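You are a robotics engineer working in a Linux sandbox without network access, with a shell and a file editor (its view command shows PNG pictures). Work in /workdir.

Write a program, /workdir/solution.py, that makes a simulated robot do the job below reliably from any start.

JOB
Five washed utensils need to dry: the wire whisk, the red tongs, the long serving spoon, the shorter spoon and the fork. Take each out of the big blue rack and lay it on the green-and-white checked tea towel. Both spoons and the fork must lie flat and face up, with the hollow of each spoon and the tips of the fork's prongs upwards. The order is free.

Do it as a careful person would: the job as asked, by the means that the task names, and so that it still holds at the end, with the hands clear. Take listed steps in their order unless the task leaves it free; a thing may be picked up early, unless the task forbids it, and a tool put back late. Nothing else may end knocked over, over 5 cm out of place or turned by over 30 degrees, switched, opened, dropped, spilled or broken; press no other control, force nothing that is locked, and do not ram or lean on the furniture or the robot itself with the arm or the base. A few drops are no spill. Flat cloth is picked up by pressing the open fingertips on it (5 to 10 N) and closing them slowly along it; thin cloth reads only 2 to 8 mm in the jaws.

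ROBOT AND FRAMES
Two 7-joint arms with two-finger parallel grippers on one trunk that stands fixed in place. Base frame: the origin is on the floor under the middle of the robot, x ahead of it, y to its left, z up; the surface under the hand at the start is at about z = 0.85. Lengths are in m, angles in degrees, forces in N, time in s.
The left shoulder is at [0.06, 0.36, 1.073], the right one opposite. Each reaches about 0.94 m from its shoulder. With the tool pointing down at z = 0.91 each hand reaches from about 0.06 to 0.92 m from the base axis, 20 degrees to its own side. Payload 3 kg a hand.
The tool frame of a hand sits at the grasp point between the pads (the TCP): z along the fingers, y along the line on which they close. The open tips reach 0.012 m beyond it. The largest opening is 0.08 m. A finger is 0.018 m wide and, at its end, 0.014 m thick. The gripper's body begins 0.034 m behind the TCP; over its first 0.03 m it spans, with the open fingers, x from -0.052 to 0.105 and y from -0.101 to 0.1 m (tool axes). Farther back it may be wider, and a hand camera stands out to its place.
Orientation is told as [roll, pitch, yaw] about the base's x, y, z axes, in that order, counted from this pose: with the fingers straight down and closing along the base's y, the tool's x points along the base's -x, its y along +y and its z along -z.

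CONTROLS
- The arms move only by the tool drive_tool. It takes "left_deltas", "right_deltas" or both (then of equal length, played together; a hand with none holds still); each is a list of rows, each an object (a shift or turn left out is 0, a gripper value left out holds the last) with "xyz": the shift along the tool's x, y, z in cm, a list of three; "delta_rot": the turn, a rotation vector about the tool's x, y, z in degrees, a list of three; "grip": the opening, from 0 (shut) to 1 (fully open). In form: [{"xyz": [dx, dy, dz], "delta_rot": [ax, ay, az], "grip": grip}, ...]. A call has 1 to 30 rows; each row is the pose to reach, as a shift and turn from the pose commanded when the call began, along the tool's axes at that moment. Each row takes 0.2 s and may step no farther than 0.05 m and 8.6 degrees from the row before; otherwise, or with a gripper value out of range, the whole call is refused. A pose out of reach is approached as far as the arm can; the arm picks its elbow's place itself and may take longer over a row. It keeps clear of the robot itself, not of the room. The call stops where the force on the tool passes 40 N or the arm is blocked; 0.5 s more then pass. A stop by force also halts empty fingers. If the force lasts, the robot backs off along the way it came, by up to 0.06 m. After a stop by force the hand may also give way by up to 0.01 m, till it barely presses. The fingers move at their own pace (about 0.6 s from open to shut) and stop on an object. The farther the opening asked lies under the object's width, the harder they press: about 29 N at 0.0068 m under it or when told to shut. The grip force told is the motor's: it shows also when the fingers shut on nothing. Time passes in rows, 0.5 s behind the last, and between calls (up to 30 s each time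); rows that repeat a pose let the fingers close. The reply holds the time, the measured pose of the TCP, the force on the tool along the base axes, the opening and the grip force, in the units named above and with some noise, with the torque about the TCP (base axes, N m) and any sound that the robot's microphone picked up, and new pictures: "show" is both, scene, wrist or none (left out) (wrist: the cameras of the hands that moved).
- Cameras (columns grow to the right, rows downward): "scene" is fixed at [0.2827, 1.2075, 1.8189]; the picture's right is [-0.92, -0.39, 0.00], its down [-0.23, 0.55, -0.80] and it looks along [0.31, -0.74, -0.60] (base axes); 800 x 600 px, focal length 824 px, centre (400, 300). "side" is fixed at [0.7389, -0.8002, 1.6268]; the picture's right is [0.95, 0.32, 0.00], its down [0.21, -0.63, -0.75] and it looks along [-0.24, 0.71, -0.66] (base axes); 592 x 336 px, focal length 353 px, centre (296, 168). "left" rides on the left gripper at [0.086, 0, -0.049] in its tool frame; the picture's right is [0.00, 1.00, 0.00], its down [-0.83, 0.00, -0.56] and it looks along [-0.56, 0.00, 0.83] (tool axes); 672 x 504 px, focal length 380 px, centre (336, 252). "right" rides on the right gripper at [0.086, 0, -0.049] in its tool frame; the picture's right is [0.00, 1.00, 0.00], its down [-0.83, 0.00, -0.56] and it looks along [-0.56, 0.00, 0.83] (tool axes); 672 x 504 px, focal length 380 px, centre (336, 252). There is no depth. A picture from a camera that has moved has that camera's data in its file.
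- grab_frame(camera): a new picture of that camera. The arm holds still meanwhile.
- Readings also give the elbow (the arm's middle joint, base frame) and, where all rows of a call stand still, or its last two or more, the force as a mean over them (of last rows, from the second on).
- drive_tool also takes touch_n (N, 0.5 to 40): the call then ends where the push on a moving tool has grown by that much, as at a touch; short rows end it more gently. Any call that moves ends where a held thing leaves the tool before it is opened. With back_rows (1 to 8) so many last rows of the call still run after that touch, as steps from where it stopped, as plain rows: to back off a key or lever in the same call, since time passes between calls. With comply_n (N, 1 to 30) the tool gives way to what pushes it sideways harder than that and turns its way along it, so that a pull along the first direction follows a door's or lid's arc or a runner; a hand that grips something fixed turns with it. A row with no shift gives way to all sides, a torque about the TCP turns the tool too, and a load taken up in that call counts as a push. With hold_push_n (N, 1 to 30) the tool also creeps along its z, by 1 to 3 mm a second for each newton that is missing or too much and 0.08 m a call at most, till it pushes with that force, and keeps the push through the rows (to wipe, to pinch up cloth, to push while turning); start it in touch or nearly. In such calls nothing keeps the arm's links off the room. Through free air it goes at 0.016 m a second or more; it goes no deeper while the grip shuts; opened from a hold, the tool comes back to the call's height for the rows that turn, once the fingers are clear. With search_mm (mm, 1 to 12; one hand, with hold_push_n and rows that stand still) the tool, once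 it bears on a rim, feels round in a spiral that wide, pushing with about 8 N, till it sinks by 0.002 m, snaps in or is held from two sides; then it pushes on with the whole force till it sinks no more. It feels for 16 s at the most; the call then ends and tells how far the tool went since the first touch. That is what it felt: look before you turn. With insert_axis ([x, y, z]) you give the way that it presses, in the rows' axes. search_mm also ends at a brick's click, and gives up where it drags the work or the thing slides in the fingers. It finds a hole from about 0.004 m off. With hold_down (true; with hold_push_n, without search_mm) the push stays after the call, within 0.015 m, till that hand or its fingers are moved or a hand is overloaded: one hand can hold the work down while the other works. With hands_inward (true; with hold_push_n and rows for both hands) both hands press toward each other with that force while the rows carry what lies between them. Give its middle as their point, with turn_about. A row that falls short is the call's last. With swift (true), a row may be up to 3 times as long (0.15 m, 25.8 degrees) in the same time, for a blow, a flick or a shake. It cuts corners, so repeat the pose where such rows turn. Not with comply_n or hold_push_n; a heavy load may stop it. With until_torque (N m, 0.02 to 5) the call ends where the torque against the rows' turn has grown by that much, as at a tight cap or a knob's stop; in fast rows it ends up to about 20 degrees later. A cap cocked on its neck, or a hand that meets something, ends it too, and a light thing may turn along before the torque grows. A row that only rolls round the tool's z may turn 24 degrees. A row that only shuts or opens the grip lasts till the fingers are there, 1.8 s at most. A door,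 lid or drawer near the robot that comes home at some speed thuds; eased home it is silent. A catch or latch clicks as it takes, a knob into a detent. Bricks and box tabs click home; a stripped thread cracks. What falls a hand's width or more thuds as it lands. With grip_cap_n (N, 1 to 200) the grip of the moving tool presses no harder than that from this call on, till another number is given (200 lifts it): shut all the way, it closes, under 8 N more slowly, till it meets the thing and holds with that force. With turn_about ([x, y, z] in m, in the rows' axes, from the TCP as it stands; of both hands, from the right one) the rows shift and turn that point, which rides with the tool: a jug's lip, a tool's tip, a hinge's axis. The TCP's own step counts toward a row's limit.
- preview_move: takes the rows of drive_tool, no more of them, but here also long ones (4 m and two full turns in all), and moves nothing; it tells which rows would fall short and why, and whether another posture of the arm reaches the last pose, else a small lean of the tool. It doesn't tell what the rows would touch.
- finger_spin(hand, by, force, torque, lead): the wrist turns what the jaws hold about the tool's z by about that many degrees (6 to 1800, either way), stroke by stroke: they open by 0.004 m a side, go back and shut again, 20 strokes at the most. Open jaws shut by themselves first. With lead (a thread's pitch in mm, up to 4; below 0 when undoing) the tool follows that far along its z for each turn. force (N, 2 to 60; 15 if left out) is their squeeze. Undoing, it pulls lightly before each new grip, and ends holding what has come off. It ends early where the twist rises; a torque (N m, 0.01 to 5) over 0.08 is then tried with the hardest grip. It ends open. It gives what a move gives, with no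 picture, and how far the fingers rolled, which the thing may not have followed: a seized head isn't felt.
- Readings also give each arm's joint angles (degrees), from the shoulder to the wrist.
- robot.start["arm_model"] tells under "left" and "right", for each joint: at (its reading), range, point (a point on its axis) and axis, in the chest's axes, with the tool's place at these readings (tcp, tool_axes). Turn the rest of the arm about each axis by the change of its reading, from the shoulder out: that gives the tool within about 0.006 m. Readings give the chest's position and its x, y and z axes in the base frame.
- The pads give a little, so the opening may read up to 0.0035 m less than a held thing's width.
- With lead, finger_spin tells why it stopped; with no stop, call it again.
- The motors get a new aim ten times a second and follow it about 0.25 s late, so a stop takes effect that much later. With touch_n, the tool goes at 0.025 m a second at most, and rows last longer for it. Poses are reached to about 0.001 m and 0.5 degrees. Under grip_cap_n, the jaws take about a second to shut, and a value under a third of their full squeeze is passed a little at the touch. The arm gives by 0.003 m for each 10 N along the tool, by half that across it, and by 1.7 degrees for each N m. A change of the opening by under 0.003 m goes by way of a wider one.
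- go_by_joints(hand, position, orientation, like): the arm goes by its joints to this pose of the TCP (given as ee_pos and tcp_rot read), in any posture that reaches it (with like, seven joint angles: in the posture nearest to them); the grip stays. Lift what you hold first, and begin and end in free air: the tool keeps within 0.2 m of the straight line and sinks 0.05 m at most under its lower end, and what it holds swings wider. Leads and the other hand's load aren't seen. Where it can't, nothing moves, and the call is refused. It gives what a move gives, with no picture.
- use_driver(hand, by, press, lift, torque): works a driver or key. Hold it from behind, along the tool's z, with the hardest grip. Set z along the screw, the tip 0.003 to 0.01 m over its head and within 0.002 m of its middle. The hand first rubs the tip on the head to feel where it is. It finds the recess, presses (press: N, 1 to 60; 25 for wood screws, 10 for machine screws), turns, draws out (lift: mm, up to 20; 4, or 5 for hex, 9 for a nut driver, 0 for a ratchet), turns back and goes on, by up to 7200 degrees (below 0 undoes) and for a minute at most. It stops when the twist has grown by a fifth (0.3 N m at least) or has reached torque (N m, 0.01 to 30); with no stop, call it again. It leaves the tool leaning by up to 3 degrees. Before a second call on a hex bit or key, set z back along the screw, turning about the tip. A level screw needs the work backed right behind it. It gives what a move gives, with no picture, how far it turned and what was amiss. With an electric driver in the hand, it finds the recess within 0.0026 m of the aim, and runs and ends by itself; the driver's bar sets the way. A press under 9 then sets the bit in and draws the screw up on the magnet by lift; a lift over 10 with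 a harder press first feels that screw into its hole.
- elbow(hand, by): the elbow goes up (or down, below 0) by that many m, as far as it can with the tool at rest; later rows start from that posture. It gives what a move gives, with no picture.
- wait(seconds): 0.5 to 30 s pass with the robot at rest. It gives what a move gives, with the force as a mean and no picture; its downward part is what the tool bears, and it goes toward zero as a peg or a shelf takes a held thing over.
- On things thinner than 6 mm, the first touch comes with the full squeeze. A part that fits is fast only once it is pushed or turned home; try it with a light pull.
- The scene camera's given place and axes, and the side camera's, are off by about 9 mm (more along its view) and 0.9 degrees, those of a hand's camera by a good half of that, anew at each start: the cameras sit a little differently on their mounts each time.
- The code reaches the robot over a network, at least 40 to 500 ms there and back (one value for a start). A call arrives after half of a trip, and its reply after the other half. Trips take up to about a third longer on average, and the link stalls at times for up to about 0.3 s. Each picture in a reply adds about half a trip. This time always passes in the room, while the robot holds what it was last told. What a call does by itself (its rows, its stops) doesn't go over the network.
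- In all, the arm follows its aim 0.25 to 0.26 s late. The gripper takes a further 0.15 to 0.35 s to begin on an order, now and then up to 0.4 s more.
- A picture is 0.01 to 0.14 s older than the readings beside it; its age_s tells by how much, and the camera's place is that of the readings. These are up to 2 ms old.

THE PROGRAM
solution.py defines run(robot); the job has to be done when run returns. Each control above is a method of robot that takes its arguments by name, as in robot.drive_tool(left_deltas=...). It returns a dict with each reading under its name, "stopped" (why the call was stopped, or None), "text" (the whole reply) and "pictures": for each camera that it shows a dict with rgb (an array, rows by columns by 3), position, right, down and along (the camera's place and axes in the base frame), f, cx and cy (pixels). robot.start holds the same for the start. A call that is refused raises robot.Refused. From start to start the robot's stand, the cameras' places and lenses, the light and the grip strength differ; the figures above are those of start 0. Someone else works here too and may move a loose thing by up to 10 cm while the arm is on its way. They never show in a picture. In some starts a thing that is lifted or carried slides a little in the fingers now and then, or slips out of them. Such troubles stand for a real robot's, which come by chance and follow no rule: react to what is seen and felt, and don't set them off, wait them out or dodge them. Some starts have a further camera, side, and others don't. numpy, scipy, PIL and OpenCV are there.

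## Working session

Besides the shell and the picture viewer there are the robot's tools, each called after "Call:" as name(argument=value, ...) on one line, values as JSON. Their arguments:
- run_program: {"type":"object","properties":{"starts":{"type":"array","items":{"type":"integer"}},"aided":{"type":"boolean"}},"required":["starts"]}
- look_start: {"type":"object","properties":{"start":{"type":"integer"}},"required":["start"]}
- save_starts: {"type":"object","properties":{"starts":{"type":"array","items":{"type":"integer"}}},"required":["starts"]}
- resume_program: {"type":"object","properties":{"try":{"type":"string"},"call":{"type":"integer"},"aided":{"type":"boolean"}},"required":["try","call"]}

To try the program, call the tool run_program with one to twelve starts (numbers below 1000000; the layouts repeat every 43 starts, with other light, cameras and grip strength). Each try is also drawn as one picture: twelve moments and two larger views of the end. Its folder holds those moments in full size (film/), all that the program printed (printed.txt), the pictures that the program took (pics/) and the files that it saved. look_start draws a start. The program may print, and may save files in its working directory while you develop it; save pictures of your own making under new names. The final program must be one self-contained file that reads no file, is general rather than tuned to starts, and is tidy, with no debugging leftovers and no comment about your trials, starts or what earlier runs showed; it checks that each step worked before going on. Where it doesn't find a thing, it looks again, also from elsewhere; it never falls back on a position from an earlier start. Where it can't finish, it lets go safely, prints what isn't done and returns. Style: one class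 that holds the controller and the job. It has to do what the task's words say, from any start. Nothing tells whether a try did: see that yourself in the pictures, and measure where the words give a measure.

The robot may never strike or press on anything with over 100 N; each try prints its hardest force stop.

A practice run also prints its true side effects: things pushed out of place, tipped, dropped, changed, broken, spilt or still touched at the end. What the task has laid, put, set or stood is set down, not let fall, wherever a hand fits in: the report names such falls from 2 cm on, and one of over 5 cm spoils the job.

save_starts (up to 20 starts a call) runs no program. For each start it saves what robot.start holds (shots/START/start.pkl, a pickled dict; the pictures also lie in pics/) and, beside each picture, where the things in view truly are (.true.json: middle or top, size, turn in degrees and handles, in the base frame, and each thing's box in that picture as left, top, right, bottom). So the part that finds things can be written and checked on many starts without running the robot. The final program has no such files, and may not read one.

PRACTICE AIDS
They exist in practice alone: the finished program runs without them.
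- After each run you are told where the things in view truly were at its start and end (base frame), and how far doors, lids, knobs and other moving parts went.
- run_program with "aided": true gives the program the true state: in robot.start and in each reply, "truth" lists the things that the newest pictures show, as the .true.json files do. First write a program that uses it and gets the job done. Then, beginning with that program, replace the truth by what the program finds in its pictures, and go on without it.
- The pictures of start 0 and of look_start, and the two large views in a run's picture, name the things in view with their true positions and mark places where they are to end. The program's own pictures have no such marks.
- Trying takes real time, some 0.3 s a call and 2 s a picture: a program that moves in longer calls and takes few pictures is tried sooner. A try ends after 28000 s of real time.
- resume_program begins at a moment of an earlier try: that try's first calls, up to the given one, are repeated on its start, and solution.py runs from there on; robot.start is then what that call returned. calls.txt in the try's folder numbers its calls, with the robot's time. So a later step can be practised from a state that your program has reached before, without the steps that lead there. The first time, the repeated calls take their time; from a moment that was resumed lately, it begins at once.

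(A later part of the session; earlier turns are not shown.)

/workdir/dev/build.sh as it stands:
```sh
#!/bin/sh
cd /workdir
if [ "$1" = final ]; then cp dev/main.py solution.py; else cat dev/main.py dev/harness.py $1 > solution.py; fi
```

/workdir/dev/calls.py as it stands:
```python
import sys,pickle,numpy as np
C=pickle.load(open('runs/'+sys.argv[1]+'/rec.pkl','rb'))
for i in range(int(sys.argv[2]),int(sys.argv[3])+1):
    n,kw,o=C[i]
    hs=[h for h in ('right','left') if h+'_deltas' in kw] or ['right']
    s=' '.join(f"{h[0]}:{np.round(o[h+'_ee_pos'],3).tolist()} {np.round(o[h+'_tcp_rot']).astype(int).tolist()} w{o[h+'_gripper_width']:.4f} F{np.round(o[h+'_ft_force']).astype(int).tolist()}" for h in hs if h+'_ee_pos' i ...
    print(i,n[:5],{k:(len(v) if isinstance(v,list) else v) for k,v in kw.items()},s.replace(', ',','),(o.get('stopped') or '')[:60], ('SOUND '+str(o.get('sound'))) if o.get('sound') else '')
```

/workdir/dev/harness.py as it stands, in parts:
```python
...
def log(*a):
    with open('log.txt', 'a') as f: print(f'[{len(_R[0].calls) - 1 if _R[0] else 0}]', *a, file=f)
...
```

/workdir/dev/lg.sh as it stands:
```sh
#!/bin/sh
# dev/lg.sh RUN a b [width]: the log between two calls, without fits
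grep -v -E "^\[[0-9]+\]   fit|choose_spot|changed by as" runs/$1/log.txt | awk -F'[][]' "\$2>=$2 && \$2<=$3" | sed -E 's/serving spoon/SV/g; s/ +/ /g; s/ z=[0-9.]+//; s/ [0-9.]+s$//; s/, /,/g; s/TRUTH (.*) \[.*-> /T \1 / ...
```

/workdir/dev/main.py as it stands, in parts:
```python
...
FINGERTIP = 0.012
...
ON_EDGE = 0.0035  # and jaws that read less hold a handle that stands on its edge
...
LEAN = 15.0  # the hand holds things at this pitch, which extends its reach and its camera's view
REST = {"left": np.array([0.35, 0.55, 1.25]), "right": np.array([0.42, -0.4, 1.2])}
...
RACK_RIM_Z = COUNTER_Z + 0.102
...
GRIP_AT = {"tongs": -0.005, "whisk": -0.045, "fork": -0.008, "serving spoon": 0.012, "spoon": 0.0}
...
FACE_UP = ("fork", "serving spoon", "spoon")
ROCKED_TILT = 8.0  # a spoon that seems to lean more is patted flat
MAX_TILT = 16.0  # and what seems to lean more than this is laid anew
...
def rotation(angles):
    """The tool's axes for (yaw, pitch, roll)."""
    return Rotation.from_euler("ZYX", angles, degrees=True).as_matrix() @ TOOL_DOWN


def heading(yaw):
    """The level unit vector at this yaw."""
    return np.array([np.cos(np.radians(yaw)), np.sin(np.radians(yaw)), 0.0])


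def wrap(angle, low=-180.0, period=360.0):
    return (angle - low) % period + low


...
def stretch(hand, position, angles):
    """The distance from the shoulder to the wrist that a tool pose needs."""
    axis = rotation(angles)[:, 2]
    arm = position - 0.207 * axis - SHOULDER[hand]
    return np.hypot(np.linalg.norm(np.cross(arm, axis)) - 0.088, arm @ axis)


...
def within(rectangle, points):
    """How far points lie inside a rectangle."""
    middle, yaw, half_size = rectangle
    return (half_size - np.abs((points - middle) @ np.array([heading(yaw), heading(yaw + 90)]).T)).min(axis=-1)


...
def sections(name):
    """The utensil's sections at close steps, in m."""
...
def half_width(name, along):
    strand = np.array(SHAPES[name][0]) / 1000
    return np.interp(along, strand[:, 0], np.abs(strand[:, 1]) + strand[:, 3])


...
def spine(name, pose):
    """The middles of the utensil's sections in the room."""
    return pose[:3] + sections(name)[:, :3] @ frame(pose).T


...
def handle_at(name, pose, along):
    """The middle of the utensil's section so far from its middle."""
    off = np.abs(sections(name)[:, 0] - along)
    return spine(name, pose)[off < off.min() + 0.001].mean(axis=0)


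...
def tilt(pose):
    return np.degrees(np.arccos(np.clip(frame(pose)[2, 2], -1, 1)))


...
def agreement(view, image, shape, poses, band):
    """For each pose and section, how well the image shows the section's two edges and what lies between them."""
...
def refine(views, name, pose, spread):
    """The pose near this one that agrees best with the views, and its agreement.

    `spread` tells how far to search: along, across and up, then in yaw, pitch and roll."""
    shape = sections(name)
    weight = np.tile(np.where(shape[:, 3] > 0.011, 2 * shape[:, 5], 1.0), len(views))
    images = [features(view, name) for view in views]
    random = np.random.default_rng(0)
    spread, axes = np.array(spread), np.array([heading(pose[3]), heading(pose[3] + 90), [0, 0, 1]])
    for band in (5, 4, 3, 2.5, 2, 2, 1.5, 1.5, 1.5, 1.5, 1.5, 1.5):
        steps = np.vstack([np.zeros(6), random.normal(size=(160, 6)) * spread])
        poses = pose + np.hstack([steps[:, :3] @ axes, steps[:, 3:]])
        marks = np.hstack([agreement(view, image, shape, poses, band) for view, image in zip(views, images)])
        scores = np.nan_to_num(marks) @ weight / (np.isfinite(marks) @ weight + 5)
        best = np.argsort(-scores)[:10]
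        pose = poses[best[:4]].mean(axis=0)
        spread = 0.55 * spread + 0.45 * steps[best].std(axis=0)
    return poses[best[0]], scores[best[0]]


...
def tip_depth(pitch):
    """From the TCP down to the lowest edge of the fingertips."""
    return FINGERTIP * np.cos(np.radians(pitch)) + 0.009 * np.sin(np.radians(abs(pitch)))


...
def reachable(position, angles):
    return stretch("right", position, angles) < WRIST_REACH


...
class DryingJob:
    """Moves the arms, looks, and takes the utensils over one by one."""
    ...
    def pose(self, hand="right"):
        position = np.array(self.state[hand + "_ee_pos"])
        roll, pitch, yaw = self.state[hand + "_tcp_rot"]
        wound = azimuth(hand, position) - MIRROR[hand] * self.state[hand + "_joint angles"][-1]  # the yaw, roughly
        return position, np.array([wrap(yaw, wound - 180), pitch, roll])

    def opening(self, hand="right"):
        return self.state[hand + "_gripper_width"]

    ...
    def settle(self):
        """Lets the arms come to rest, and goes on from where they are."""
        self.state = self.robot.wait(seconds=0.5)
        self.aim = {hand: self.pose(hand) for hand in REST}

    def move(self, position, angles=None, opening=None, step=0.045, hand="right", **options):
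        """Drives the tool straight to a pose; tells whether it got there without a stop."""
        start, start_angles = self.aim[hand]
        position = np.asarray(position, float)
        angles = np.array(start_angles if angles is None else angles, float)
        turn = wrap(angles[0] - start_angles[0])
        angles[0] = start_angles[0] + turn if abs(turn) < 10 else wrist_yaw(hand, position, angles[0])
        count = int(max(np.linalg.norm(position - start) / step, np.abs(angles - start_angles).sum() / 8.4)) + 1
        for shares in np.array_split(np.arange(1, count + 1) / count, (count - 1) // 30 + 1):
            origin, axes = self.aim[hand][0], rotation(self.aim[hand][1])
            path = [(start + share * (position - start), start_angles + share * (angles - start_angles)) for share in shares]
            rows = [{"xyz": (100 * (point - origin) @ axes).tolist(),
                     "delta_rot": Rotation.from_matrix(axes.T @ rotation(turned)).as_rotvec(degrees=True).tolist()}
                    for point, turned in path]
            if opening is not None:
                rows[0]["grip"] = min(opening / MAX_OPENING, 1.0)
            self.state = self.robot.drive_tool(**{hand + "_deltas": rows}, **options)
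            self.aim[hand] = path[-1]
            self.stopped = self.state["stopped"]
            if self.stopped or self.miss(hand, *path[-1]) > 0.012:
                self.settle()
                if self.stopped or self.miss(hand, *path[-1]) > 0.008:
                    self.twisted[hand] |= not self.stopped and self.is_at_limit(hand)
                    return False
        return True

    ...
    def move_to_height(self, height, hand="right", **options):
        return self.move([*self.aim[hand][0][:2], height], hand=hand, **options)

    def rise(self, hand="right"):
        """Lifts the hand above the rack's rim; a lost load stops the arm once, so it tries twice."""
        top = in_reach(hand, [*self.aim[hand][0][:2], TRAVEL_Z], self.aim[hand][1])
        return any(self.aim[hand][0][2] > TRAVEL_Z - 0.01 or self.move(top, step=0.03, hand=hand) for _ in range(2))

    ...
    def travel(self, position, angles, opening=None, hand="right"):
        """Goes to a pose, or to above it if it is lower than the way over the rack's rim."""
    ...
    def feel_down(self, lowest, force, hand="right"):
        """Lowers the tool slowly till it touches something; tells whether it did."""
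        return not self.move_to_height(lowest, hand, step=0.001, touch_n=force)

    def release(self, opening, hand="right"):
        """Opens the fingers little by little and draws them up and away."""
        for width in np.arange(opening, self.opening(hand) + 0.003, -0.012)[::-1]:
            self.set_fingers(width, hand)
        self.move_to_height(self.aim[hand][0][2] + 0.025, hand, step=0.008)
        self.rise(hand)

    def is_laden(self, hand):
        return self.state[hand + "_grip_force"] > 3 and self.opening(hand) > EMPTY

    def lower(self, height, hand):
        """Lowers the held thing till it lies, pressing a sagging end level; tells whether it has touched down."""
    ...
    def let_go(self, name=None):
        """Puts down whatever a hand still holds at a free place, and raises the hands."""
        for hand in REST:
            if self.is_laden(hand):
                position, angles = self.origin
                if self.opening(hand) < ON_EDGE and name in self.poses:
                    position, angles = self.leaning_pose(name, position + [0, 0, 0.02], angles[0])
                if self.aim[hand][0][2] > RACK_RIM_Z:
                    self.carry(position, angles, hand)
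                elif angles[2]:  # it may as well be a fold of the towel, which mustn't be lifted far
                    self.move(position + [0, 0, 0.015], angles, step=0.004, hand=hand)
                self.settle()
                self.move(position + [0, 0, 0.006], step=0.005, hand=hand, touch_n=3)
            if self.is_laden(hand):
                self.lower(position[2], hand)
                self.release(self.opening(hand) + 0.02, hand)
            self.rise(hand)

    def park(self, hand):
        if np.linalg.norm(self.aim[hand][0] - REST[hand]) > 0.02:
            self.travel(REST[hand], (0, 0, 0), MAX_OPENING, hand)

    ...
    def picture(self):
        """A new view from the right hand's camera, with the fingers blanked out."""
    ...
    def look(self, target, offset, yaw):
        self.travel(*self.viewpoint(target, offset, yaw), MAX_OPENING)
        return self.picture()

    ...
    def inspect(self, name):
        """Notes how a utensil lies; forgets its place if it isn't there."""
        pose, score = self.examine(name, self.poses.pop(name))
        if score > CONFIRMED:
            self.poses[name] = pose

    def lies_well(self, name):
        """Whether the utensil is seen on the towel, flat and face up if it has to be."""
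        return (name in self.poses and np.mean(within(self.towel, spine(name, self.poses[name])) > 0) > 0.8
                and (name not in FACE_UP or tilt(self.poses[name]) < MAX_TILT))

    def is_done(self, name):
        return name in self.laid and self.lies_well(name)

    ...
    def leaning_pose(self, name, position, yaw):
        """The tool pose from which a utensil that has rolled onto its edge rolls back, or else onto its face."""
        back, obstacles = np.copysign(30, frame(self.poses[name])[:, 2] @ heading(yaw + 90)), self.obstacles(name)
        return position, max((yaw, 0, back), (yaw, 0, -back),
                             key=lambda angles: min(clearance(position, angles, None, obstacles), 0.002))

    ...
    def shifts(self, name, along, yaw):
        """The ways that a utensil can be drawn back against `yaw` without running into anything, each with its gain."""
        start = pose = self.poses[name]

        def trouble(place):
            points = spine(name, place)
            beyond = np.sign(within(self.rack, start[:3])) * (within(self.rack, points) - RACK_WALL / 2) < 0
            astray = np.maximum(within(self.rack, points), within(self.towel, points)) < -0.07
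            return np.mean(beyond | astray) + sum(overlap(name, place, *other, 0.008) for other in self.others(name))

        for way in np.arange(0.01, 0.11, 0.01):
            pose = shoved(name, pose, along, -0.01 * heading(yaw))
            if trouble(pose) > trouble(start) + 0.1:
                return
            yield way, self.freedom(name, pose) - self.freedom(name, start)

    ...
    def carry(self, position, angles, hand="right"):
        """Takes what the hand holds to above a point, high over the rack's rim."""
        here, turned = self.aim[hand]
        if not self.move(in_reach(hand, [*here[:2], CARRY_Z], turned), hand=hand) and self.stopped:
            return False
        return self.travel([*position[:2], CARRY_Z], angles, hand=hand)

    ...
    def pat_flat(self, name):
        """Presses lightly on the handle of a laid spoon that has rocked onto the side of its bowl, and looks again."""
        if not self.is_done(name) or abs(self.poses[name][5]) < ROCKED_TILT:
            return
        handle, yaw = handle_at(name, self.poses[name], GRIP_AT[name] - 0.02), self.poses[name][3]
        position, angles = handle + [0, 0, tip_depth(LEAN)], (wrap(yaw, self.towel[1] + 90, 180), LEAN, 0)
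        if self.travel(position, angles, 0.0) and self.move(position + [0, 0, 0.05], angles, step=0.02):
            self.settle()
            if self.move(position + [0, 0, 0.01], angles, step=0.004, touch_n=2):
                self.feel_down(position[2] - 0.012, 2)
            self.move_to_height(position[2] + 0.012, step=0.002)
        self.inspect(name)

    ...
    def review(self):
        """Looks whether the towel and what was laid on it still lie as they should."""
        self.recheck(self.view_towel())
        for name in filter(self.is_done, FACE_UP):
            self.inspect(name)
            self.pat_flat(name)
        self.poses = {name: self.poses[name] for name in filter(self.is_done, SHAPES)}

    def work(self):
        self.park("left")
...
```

View /workdir/dev/v.png

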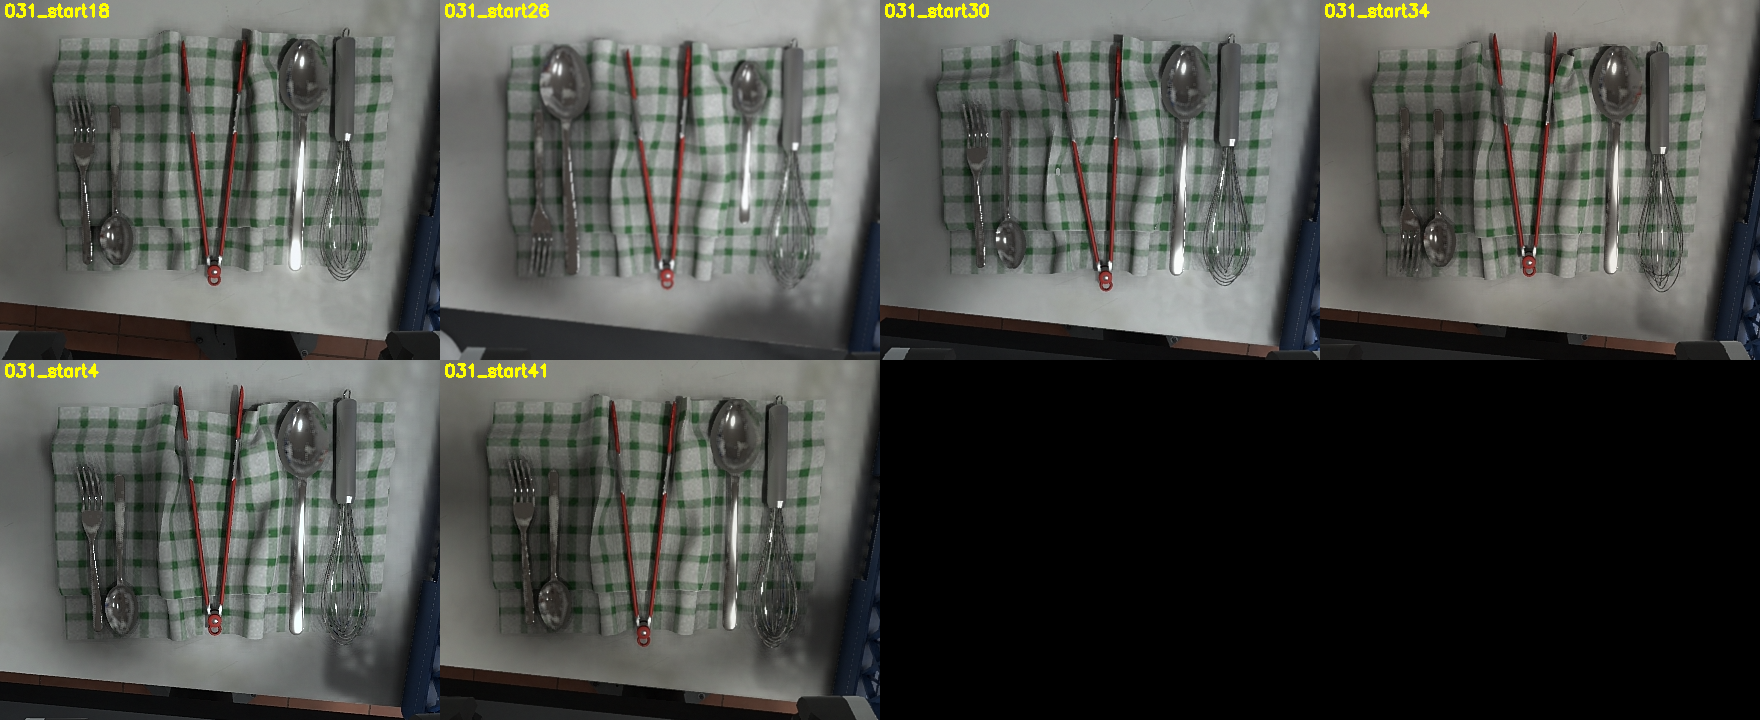

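```bash
cd /workdir; sh dev/lg.sh 031_start26 50 116 130 | grep -v -E "SHORT|STOP"; python3 dev/grips.py 031 | grep -v fork | cut -c1-130; echo; sh dev/lg.sh 031_start34 150 215 130 | grep -v -E "SHORT|STOP"; echo; grep -E "TRUTH (spoon|check)" runs/031_start30/log.txt | tail -6 | sed -E 's/ +/ /g; s/TRUTH (.*) \[.*-> /T \1 /'; grep set_down runs/031_start30/log.txt | cut -c1-40
```

```text
[52] set_down (fork right) -> True w=0.0185
[55] glance (fork) -> None done
[62] T spoon [0.306,-0.462,0.872] -107.0 tilt 14
[71] pick (spoon -1) -> None w=0.0309
[77] search spoon:0.71 tongs:1.10 SV:0.89 whisk:0.84 | {spoon:[0.3084,-0.4634,0.8618,256.1,0.8,0.] tongs:[0.512,-0.4785,0.863,270.
[86] relax (right) -> None w=0.0801
[92] examine spoon 0.91 tilt 11/14 | [0.3084,-0.4634,0.8618,256.1,0.8,0.] [0.3062,-0.4601,0.8624,253.5,0.6,-11.3]
[103] T spoon [0.323,-0.467,0.878] -117.0 tilt 87
[103] pick (spoon -1) -> None w=0.0021
[104] T spoon [0.323,-0.468,0.916] -106.0 tilt 114
[110] T spoon [0.279,-0.448,0.872] -114.0 tilt 0
031_start26 103 spoon tilt 14 al 1 side 22 z 0.8793 cz 0.872 open 71 w [2.1, 2.1, 2.1] [87, 114, 114]
031_start26 275 spoon tilt 14 al -37 side -0 z 0.8772 cz 0.872 open 34 w [9.2, 9.2, 9.2] [14, 14, 14]
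031_start26 324 spoon tilt 177 al -46 side 19 z 0.8767 cz 0.873 open 66 w [10.3, 10.3, 10.3] [176, 176, 176]
031_start30 76 spoon tilt 17 al -1 side 0 z 0.8788 cz 0.872 open 17 w [6.3, 6.3, 6.3] [17, 17, 17]

[160] T whisk [0.61,-0.423,0.892] -93.0 tilt 30
[160] pick (whisk -1) -> None w=0.0101
[161] T whisk [0.592,-0.422,0.886] -94.0 tilt 72
[166] search whisk:0.81 | {whisk:[0.5988,-0.4193,0.8625,263.1,0.1,0.]}
[175] examine whisk 0.87 tilt 6/72 | [0.5988,-0.4193,0.8625,263.1,0.1,0.] [0.6,-0.4153,0.8641,262.7,-0.8,5.8]
[188] T whisk [0.568,-0.417,0.876] -105.0 tilt 172
[189] pick (whisk -1) -> None w=0.0001
[195] search whisk:1.00 | {whisk:[0.5683,-0.415,0.8646,253.7,-1.,0.]}
[204] examine whisk 0.88 tilt 3/172 | [0.5683,-0.415,0.8646,253.7,-1.,0.] [0.5696,-0.4139,0.864,254.2,-0.7,2.6]

[57] T spoon [0.433, -0.309, 0.872] -87.0 tilt 16
[58] T spoon [0.452, -0.284, 0.872] -82.0 tilt 17
[51] set_down (fork right) -> True z=1.0
[93] set_down (spoon right) -> True z=1.
[125] set_down (tongs right) -> True z=1
[154] set_down (serving spoon right) -> 
[185] set_down (whisk right) -> True z=1
```

```bash
cd /workdir; python3 dev/calls.py 031_start26 56 71 | cut -c1-140; echo; python3 dev/calls.py 031_start34 155 163 | cut -c1-140;  python3 dev/calls.py 031_start34 180 189 | cut -c1-140; sh dev/lg.sh 031_start34 140 160 130 | grep -E " T |fit"; grep -E "fit (spoon|whisk)" runs/031_start26/log.txt runs/031_start34/log.txt | grep -E "26/log.txt:\[(59|6.)\]|34/log.txt:\[15" | cut -c18-170
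```

```text
56 drive {'right_deltas': 18} r:[0.344,-0.175,1.062] [0,21,44] w0.0800 F[0,-1,0]  
57 drive {'right_deltas': 17} r:[0.371,-0.478,1.022] [0,15,-90] w0.0800 F[1,-1,0]  
58 drive {'right_deltas': 4} r:[0.369,-0.477,0.949] [0,15,-90] w0.0800 F[0,0,0]  
59 wait {'seconds': 0.5} r:[0.369,-0.477,0.949] [0,15,-90] w0.0800 F[0,0,-1]  
60 grab_ {'camera': 'right'}   
61 drive {'right_deltas': 4} r:[0.371,-0.477,0.938] [0,15,-90] w0.0307 F[1,0,0]  
62 drive {'right_deltas': 12, 'touch_n': 4} r:[0.371,-0.478,0.881] [0,15,-90] w0.0307 F[1,0,0]  
63 drive {'right_deltas': 12, 'touch_n': 2.5} r:[0.372,-0.478,0.877] [0,15,-90] w0.0307 F[0,0,0] stopped in row 8 (right hand): the force on
64 wait {'seconds': 0.5} r:[0.372,-0.478,0.877] [0,15,-90] w0.0307 F[0,0,0]  
65 drive {'right_deltas': 1} r:[0.372,-0.478,0.878] [0,15,-90] w0.0307 F[0,1,0]  
66 drive {'right_deltas': 2} r:[0.372,-0.478,0.878] [0,15,-90] w0.0000 F[0,0,0]  
67 drive {'right_deltas': 2} r:[0.372,-0.478,0.878] [0,15,-90] w0.0061 F[0,0,0]  
68 drive {'right_deltas': 2} r:[0.372,-0.478,0.878] [0,15,-90] w0.0192 F[0,0,1]  
69 drive {'right_deltas': 2} r:[0.372,-0.478,0.878] [0,15,-90] w0.0309 F[1,0,0]  
70 drive {'right_deltas': 4} r:[0.372,-0.478,0.904] [0,15,-90] w0.0309 F[1,0,1]  
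71 drive {'right_deltas': 4} r:[0.373,-0.475,1.02] [0,15,-90] w0.0309 F[0,-1,-1]  

155 drive {'right_deltas': 12, 'touch_n': 2.5} r:[0.618,-0.386,0.877] [0,15,-90] w0.0609 F[-1,0,0] stopped in row 8 (right hand): the force 
156 wait {'seconds': 0.5} r:[0.618,-0.386,0.877] [0,15,-90] w0.0609 F[0,0,0]  
157 drive {'right_deltas': 1} r:[0.617,-0.385,0.878] [0,15,-90] w0.0609 F[0,-1,0]  
158 drive {'right_deltas': 2} r:[0.618,-0.385,0.879] [0,15,-90] w0.0196 F[0,0,0]  
159 drive {'right_deltas': 4} r:[0.617,-0.385,0.898] [0,15,-90] w0.0196 F[0,0,-1]  
160 drive {'right_deltas': 5} r:[0.618,-0.384,1.02] [0,15,-90] w0.0101 F[0,0,0]  
161 drive {'right_deltas': 13} r:[0.386,-0.449,1.156] [0,-2,0] w0.0800 F[1,0,0]  
162 wait {'seconds': 0.5} r:[0.386,-0.449,1.156] [0,-2,0] w0.0800 F[0,0,0]  
163 grab_ {'camera': 'right'}   
180 grab_ {'camera': 'right'}   
181 drive {'right_deltas': 5} r:[0.603,-0.375,0.937] [0,15,-97] w0.0450 F[1,0,0]  
182 drive {'right_deltas': 12, 'touch_n': 4} r:[0.602,-0.375,0.883] [0,15,-97] w0.0450 F[-1,0,0]  
183 drive {'right_deltas': 12, 'touch_n': 2.5} r:[0.602,-0.375,0.877] [0,15,-97] w0.0450 F[0,1,0] stopped in row 8 (right hand): the force o
184 wait {'seconds': 0.5} r:[0.602,-0.375,0.877] [0,15,-97] w0.0450 F[0,0,-1]  
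185 drive {'right_deltas': 1} r:[0.603,-0.375,0.879] [0,15,-97] w0.0450 F[0,1,0]  
186 drive {'right_deltas': 2} r:[0.603,-0.375,0.879] [0,15,-97] w0.0186 F[0,0,1]  
187 drive {'right_deltas': 4} r:[0.602,-0.374,0.898] [0,15,-97] w0.0186 F[1,1,0]  
188 drive {'right_deltas': 5} r:[0.604,-0.373,1.02] [0,15,-97] w0.0001 F[-1,0,1] stopped in row 5 (right hand): the held thing left the tool
189 wait {'seconds': 0.5} r:[0.604,-0.373,1.02] [0,15,-97] w0.0001 F[0,0,-1]  
[160] T whisk [0.61,-0.423,0.892] -93.0 tilt 30
log.txt:[60]   fit spoon ([0.3707,-0.4767,0.8651,269.9,-2.4,-1.8] 1.069) true [0.37, -0.48, 0.872] -90.0 0
log.txt:[60]   fit spoon ([0.3708,-0.4765,0.8655,269.9,-2.1,-1.1] 1.068) true [0.37, -0.48, 0.872] -90.0 0
log.txt:[152]   fit whisk ([0.6268,-0.4294,0.856,270.1,-6.4,-3.3] 0.9819) true [0.63, -0.43, 0.89] -90.0 0
log.txt:[152]   fit whisk ([0.6277,-0.4299,0.8551,270.3,-7.5,-0.5] 0.9935) true [0.63, -0.43, 0.89] -90.0 0
```

```bash
cd /workdir; python3 - <<'E'
p='dev/main.py'; s=open(p).read()
a='''        """Puts down whatever a hand still holds at a free place, and raises the hands."""
'''
assert a in s; s=s.replace(a,a+"        self.settle()\n"); open(p,'w').write(s)
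E
cat > dev/exp14.py <<'E'

# practice: ways to pat a rocked spoon flat
def _run(robot):
    LIMIT[0] = 5000
    job = DryingJob(robot); job.settle()
    def see(name): job.picture(); return robot.truth[name]
    def place(name):
        t = robot.truth[name]; flat = np.array([*t['centre'][:2], t['centre'][2] - (0.011 if name != 'spoon' else 0.009), t['yaw'], 0, 0]); return flat
    def press(name, point, opening, force, pitch):
        yaw = wrap(robot.truth[name]['yaw'], 96, 180); angles = (yaw, pitch, 0)
        position = point - rotation(angles) @ [-0.009 * (pitch > 0), 0, FINGERTIP]
        job.travel(position, angles, opening); job.move(position + [0, 0, 0.05], angles, step=0.02); job.settle()
        if job.move(position + [0, 0, 0.014], angles, step=0.004, touch_n=2): job.feel_down(position[2] - 0.012, force)
        z = job.aim['right'][0][2] - position[2]; during = robot.truth[name]['tilt']
        job.move_to_height(position[2] + 0.016, step=0.002); job.move_to_height(position[2] + 0.08)
        return f"dz {z * 1000:.0f} during {during} after {see(name)['tilt']}"
    BOWL = {'spoon': 0.064, 'serving spoon': 0.094}; END = {'spoon': -0.06, 'serving spoon': -0.075}
    def variant(name, kind):
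        p = place(name)
        if kind == 'mid': return press(name, handle_at(name, p, GRIP_AT[name] - 0.02), 0.0, 2, LEAN)
        if kind == 'end': return press(name, handle_at(name, p, END[name]), 0.0, 3, LEAN)
        if kind == 'rims': return press(name, handle_at(name, p, BOWL[name]) + [0, 0, 0.002], 2 * half_width(name, BOWL[name]) - 0.016, 2, LEAN)
    job.look(np.array([*robot.truth['checked tea towel']['centre']]), np.array([0, 0, 0.46]), 186.0)
    names = sorted(BOWL, key=lambda n: -robot.truth[n]['tilt'])
    for name in names:
        for k, kind in enumerate(('end', 'rims', 'mid', 'end', 'rims')):
            if robot.truth[name]['tilt'] < 9:
                side = (1, -1)[k % 2]; p = place(name)
                press(name, handle_at(name, p, BOWL[name]) + side * (half_width(name, BOWL[name]) + 0.007) * heading(p[3] + 90) + [0, 0, 0.002], 0.0, 2, LEAN)
            before = robot.truth[name]['tilt']
            if 9 <= before < 40: log('EXP', name, kind, 'before', before, variant(name, kind), robot.truth[name]['centre'])
            else: log('EXP', name, 'not rocked', before)
E
sh dev/build.sh dev/exp14.py
```

```text
(no output)
```

Call:
resume_program(try="031_start30", call=229, aided=true)

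```text
start 30: the program ran to its end; ended at 718 s after 152 calls; force stops 0; side effects: none; picture: runs/032_start30/film.png
truly, at the start (base frame, m): whisk middle [0.63, -0.33, 0.89], turned -90.0 degrees; checked tea towel middle [0.474, 0.15, 0.858]; tongs middle [0.575, -0.325, 0.878], turned -90.0 degrees; serving spoon middle [0.49, -0.33, 0.874], turned -90.0 degrees; spoon middle [0.42, -0.33, 0.872], turned -90.0 degrees; fork middle [0.35, -0.33, 0.874], turned -90.0 degrees; blue cup rack middle [0.49, -0.35, 0.901], turned -90.0 degrees; tumbler middle [0.79, 0.2, 0.896], turned -90.0 degrees; mug middle [0.83, 0.352, 0.897], turned -90.0 degrees; milk pan middle [0.63, 0.59, 0.899], turned 90.0 degrees; espresso cup middle [0.78, 0.05, 0.878], turned -110.0 degrees
truly, at the end (base frame, m): whisk middle [0.486, 0.008, 0.878], turned -175.0 degrees; checked tea towel middle [0.475, 0.146, 0.855]; tongs middle [0.459, 0.172, 0.867], turned 11.0 degrees; serving spoon middle [0.473, 0.059, 0.862], turned 6.0 degrees; spoon middle [0.423, 0.258, 0.86], turned -173.0 degrees; fork middle [0.421, 0.297, 0.863], turned 5.0 degrees; espresso cup middle [0.78, 0.05, 0.878], turned -110.0 degrees; tumbler middle [0.79, 0.2, 0.896], turned -90.0 degrees; wine glass middle [0.84, -0.06, 0.952], turned -90.0 degrees; mug middle [0.83, 0.352, 0.897], turned -90.0 degrees; black sink plug middle [0.96, 0.13, 0.866], turned -90.0 degrees; tablet dish middle [0.97, 0.02, 0.873], turned -90.0 degrees; red sink plug middle [0.96, 0.22, 0.866], turned -90.0 degrees; dishwasher tablet middle [0.97, 0.02, 0.865], turned -90.0 degrees; used side plate middle [0.86, -0.2, 0.86], turned -90.0 degrees; tea-stained mug middle [0.562, 0.71, 0.897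], turned 85.0 degrees
truly, parts that move: spray bottle trigger turns from 0 (shut) to 20 (open) degrees: -0 at the start, -0 to -0 on the way, -0 at the end
```

Call:
resume_program(try="026_start3", call=242, aided=true)

```text
start 3: the program ran to its end; ended at 845 s after 136 calls; force stops 0; side effects: none; picture: runs/033_start3/film.png
truly, at the start (base frame, m): whisk middle [0.68, -0.28, 0.89], turned -90.0 degrees; checked tea towel middle [0.524, 0.2, 0.858]; tongs middle [0.625, -0.275, 0.878], turned -90.0 degrees; serving spoon middle [0.54, -0.28, 0.874], turned -90.0 degrees; spoon middle [0.47, -0.28, 0.872], turned -90.0 degrees; fork middle [0.4, -0.28, 0.874], turned -90.0 degrees; blue cup rack middle [0.54, -0.3, 0.901], turned -90.0 degrees; tumbler middle [0.84, 0.25, 0.896], turned -90.0 degrees; espresso cup middle [0.83, 0.1, 0.878], turned -110.0 degrees; mug middle [0.88, 0.402, 0.897], turned -90.0 degrees; wine glass middle [0.89, -0.01, 0.952], turned -90.0 degrees; milk pan middle [0.68, 0.64, 0.899], turned 90.0 degrees; middle bench drawer middle [0.468, 0.21, 0.713], slid to 0.0 (shut 0.0, open 0.4)
truly, at the end (base frame, m): whisk middle [0.537, 0.072, 0.877], turned 5.0 degrees; checked tea towel middle [0.523, 0.2, 0.855]; tongs middle [0.515, 0.23, 0.867], turned 7.0 degrees; serving spoon middle [0.529, 0.115, 0.862], turned -173.0 degrees; spoon middle [0.475, 0.351, 0.861], turned 6.0 degrees; fork middle [0.471, 0.313, 0.862], turned -173.0 degrees; middle bench drawer middle [0.468, 0.21, 0.713], slid to 0.0 (shut 0.0, open 0.4); milk pan middle [0.68, 0.64, 0.899], turned 90.0 degrees; tumbler middle [0.84, 0.25, 0.896], turned -90.0 degrees; mug middle [0.88, 0.402, 0.897], turned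 -90.0 degrees; espresso cup middle [0.83, 0.1, 0.878], turned -110.0 degrees; tea-stained mug middle [0.612, 0.76, 0.897], turned 85.0 degrees
truly, parts that move: middle bench drawer slides from 0 (shut) to 400 (open) mm: 0 at the start, 0 to 0 on the way, 0 at the end; right bench drawer slides from 0 (shut) to 400 (open) mm: 0 at the start, 0 to 0 on the way, 0 at the end
```

```bash
cd /workdir; grep -E "EXP|Error" runs/03[23]_*/log.txt | cut -c6-140
```

```text
032_start30/log.txt:[14] EXP spoon end before 16 dz 0 during 2 after 3 [0.425, 0.258, 0.86]
032_start30/log.txt:[36] EXP spoon rims before 17 dz -2 during 2 after 2 [0.424, 0.259, 0.86]
032_start30/log.txt:[57] EXP spoon mid before 13 dz -0 during 1 after 6 [0.424, 0.258, 0.86]
032_start30/log.txt:[79] EXP spoon end before 15 dz 1 during 4 after 6 [0.423, 0.259, 0.86]
032_start30/log.txt:[89] EXP spoon not rocked 5
032_start30/log.txt:[99] EXP serving spoon not rocked 1
032_start30/log.txt:[110] EXP serving spoon not rocked 1
032_start30/log.txt:[131] EXP serving spoon mid before 9 dz 0 during 1 after 1 [0.473, 0.06, 0.862]
032_start30/log.txt:[142] EXP serving spoon not rocked 1
032_start30/log.txt:[152] EXP serving spoon not rocked 2
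033_start3/log.txt:[14] EXP serving spoon end before 15 dz -1 during 3 after 5 [0.532, 0.114, 0.862]
033_start3/log.txt:[35] EXP serving spoon rims before 15 dz -1 during 1 after 1 [0.531, 0.113, 0.862]
033_start3/log.txt:[46] EXP serving spoon not rocked 1
033_start3/log.txt:[67] EXP serving spoon end before 15 dz -1 during 2 after 6 [0.529, 0.115, 0.862]
033_start3/log.txt:[78] EXP serving spoon not rocked 6
033_start3/log.txt:[90] EXP spoon not rocked 5
033_start3/log.txt:[101] EXP spoon not rocked 5
033_start3/log.txt:[113] EXP spoon not rocked 5
033_start3/log.txt:[124] EXP spoon not rocked 5
033_start3/log.txt:[136] EXP spoon not rocked 5
```

```bash
cd /workdir; python3 - <<'E'
p='dev/main.py'; s=open(p).read()
def rep(a,b):
    global s
    assert s.count(a)==1,(s.count(a),a); s=s.replace(a,b)
rep('''        """Presses lightly on the handle of a laid spoon that has rocked onto the side of its bowl, and looks again."""
        if not self.is_done(name) or abs(self.poses[name][5]) < ROCKED_TILT:
            return
        handle, yaw = handle_at(name, self.poses[name], GRIP_AT[name] - 0.02), self.poses[name][3]
''','''        """Presses lightly near the wide end of a spoon that has rocked onto the side of its bowl, and looks again."""
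        handle, yaw = handle_at(name, self.poses[name], 0.6 * sections(name)[0, 0]), self.poses[name][3]
''')
rep("self.feel_down(position[2] - 0.012, 2)\n            self.move_to_height(position[2] + 0.012, step=0.002)","self.feel_down(position[2] - 0.012, 3)\n            self.move_to_height(position[2] + 0.016, step=0.002)")
rep('''        for name in filter(self.is_done, FACE_UP):
            self.inspect(name)
            self.pat_flat(name)
''','''        for name in filter(self.is_done, FACE_UP):
            self.inspect(name)
            for _ in range(2):
                if self.lies_on_towel(name) and ROCKED_TILT < abs(wrap(self.poses[name][5])) < 2 * MAX_TILT:
                    self.pat_flat(name)
''')
rep('''    def lies_well(self, name):
        """Whether the utensil is seen on the towel, flat and face up if it has to be."""
        return (name in self.poses and np.mean(within(self.towel, spine(name, self.poses[name])) > 0) > 0.8
                and (name not in FACE_UP or tilt(self.poses[name]) < MAX_TILT))
''','''    def lies_on_towel(self, name):
        return name in self.poses and np.mean(within(self.towel, spine(name, self.poses[name])) > 0) > 0.8

    def lies_well(self, name):
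        """Whether the utensil is seen on the towel, flat and face up if it has to be."""
        return self.lies_on_towel(name) and (name not in FACE_UP or tilt(self.poses[name]) < MAX_TILT)
''')
open(p,'w').write(s)
E
grep -n "def review" -A14 dev/main.py; grep -n "def pat_flat" -A13 dev/main.py; grep -n "def let_go" -A20 dev/main.py
```

```text
1331:    def review(self):
1332-        """Looks whether the towel and what was laid on it still lie as they should."""
1333-        self.recheck(self.view_towel())
1334-        for name in filter(self.is_done, FACE_UP):
1335-            self.inspect(name)
1336-            for _ in range(2):
1337-                if self.lies_on_towel(name) and ROCKED_TILT < abs(wrap(self.poses[name][5])) < 2 * MAX_TILT:
1338-                    self.pat_flat(name)
1339-        self.poses = {name: self.poses[name] for name in filter(self.is_done, SHAPES)}
1340-
1341-    def work(self):
1342-        self.park("left")
1343-        rack = self.locate("rack", RACK_RIM_Z, BLUE)
1344-        self.map_towel(self.locate("towel", CLOTH_Z, GREEN))
1345-        self.find_rack(rack)
1284:    def pat_flat(self, name):
1285-        """Presses lightly near the wide end of a spoon that has rocked onto the side of its bowl, and looks again."""
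1286-        handle, yaw = handle_at(name, self.poses[name], 0.6 * sections(name)[0, 0]), self.poses[name][3]
1287-        position, angles = handle + [0, 0, tip_depth(LEAN)], (wrap(yaw, self.towel[1] + 90, 180), LEAN, 0)
1288-        if self.travel(position, angles, 0.0) and self.move(position + [0, 0, 0.05], angles, step=0.02):
1289-            self.settle()
1290-            if self.move(position + [0, 0, 0.01], angles, step=0.004, touch_n=2):
1291-                self.feel_down(position[2] - 0.012, 3)
1292-            self.move_to_height(position[2] + 0.016, step=0.002)
1293-        self.inspect(name)
1294-
1295-    def set_free(self, name):
1296-        """Shifts a utensil that can't be gripped, or one that is in its way; tells whether there was a way to."""
1297-        blockers = self.blockers(name)
733:    def let_go(self, name=None):
734-        """Puts down whatever a hand still holds at a free place, and raises the hands."""
735-        self.settle()
736-        for hand in REST:
737-            if self.is_laden(hand):
738-                position, angles = self.origin
739-                if self.opening(hand) < ON_EDGE and name in self.poses:
740-                    position, angles = self.leaning_pose(name, position + [0, 0, 0.02], angles[0])
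741-                if self.aim[hand][0][2] > RACK_RIM_Z:
742-                    self.carry(position, angles, hand)
743-                elif angles[2]:  # it may as well be a fold of the towel, which mustn't be lifted far
744-                    self.move(position + [0, 0, 0.015], angles, step=0.004, hand=hand)
745-                self.settle()
746-                self.move(position + [0, 0, 0.006], step=0.005, hand=hand, touch_n=3)
747-            if self.is_laden(hand):
748-                self.lower(position[2], hand)
749-                self.release(self.opening(hand) + 0.02, hand)
750-            self.rise(hand)
751-
752-    def park(self, hand):
753-        if np.linalg.norm(self.aim[hand][0] - REST[hand]) > 0.02:
```

```bash
cd /workdir; python3 - <<'E'
import sys; sys.path.insert(0,'dev')
from main import *
for name,p in (('spoon',[0.473,0.319,0.852,186,0,0]),('spoon',[0.475,0.351,0.852,6,0,0]),('spoon',[0.425,0.26,0.852,186,0,0]),('serving spoon',[0.515,0.315,0.852,186,0,0])):
    p=np.array(p); print(name,[[round(float(stretch('right',handle_at(name,p,k*sections(name)[0,0])+[0,0,0.014],(yaw,pi,0))),3) for k in (0.6,0.3,0)] for yaw,pi in ((186,15),(186,25))])
E
```

```text
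spoon [[0.71, 0.692, 0.677], [0.692, 0.675, 0.66]]
spoon [[0.676, 0.691, 0.706], [0.662, 0.675, 0.689]]
spoon [[0.634, 0.617, 0.602], [0.617, 0.601, 0.586]]
serving spoon [[0.745, 0.719, 0.694], [0.726, 0.7, 0.676]]
```

```bash
cd /workdir; python3 - <<'E'
p='dev/main.py'; s=open(p).read()
def rep(a,b):
    global s
    assert s.count(a)==1,(s.count(a),a); s=s.replace(a,b)
a=s.index('    def let_go(self'); b=s.index('    def park(self')
s=s[:a]+'''    def put_down(self, name, hand):
        """Takes what the hand holds back to a free place and lets it go there."""
        position, angles = self.origin
        on_edge = self.opening(hand) < ON_EDGE and name in self.poses
        if on_edge:
            position, angles = self.leaning_pose(name, position + [0, 0, 0.02], angles[0])
        if self.aim[hand][0][2] > RACK_RIM_Z:
            self.carry(position, angles, hand)
        elif on_edge:  # it is lifted no higher, since a fold of the towel reads as thin
            self.move(position + [0, 0, 0.015], angles, step=0.004, hand=hand)
        self.settle()
        self.move(position + [0, 0, 0.006], step=0.005, hand=hand, touch_n=3)
        if self.is_laden(hand):
            self.lower(position[2], hand)
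            self.release(self.opening(hand) + 0.02, hand)

    def let_go(self, name=None):
        """Puts down whatever a hand still holds, and raises the hands."""
        self.settle()
        for hand in REST:
            if self.is_laden(hand):
                self.put_down(name, hand)
            self.rise(hand)

'''+s[b:]
rep('''        handle, yaw = handle_at(name, self.poses[name], 0.6 * sections(name)[0, 0]), self.poses[name][3]
        position, angles = handle + [0, 0, tip_depth(LEAN)], (wrap(yaw, self.towel[1] + 90, 180), LEAN, 0)
''','''        pose = self.poses[name]
        angles = wrap(pose[3], self.towel[1] + 90, 180), LEAN, 0
        outer, inner = (handle_at(name, pose, share * sections(name)[0, 0]) + [0, 0, tip_depth(LEAN)] for share in (0.6, 0.3))
        position = outer if reachable(outer, angles) else inner
''')
rep('''    """The pose near this one that agrees best with the views, and its agreement.

    `spread` tells how far to search: along, across and up, then in yaw, pitch and roll."""
''','''    """The pose within about `spread` of this one that agrees best with the views, and its agreement."""
''')
open(p,'w').write(s)
E
awk 'length>120{print FILENAME": "FNR": "length}' dev/main.py | wc -l; awk 'length>120{print FNR": "$0}' dev/main.py
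```

```text
22
53:                (129, 33 * side, 15, 2, 6, 1)] for side in (-1, 1)] + [[(-138, 0, 15, 6, 6, 1), (-120, 0, 15, 9, 12, 1)]],
58:                (60, 0, 23, 21, 21, 0.4), (100, 0, 26, 27, 27, 0.3), (125, 0, 28, 22, 22, 0.3), (143, 0, 29, 6, 6, 0.3)]],
323:     return np.vstack([middles + shape[:, 3:4] * side, middles - shape[:, 3:4] * side, middles + shape[:, 4:5] * [0, 0, 1]])
393:     """The poses in which either end of the utensil, or all of it, is raised, and that look like this one from a point."""
400:     """The view's colours, how like the utensil each pixel is (red for the tongs, else colourless), and its fine lines."""
462:     """Of all the ways in which the utensil could lie near a rough pose, the one that the views show, and its agreement."""
642:             path = [(start + share * (position - start), start_angles + share * (angles - start_angles)) for share in shares]
667:         return np.linalg.norm(here - position) + 0.1 * Rotation.from_matrix(rotation(turned).T @ rotation(angles)).magnitude()
789:         """Roughly where the large green or blue thing is; if the first pictures don't show it, looks along the counter."""
910:         """Finds the utensils whose place isn't known, in the rack or on the counter; if need be, looks from elsewhere."""
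930:         (pose, score), (_, shifted) = (refine([view], name, before, (along, 0.002, 0.001, 1, 1, 2)) for along in (0.003, 0.025))
938:         pose, score = refine([focus(view, self.rack, spot[:3]) for view in views], name, spot, (0.005, 0.005, 0, 2, 0, 0))
946:         """Offset and yaw for the two best slanted looks at a thing that lies along `yaw`: within reach, past no wall."""
1016:         unevenness = np.mean([cv2.dilate(unevenness, np.ones((1, cells))) for cells in (1, 5, 9)], axis=0)  # folds shift
1022:                 pose = np.array([*middle + lane * heading(yaw + 90) + shift * heading(yaw), yaw + 90 - 90 * facing, 0, 0])
1046:         far = [np.array([np.linalg.norm(pose[:3] - self.rack[0]) for _, _, pose in self.spots[other]]) for other in names]
1113:         handle, width, skew = handle_at(name, pose, along), half_width(name, along), abs(heading(yaw) @ heading(pose[3]))
1135:             for (edge, pressing, cost), pitch in itertools.product(self.finger_posts(name, along, yaw), (0, -12, -24, -33)):
1276:             return min([distance_to(other, place, spine(name, pose)).min() for other, place in self.others(name)] + [0.06])
1283:             self.origin = hand_pose(max((place for place in places if reachable(*hand_pose(place, *hold))), key=room), *hold)
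1291:         outer, inner = (handle_at(name, pose, share * sections(name)[0, 0]) + [0, 0, tip_depth(LEAN)] for share in (0.6, 0.3))
1320:             if self.lies_well(name) and not any(overlap(name, self.poses[name], *other, 0.0) for other in self.others(name)):
```

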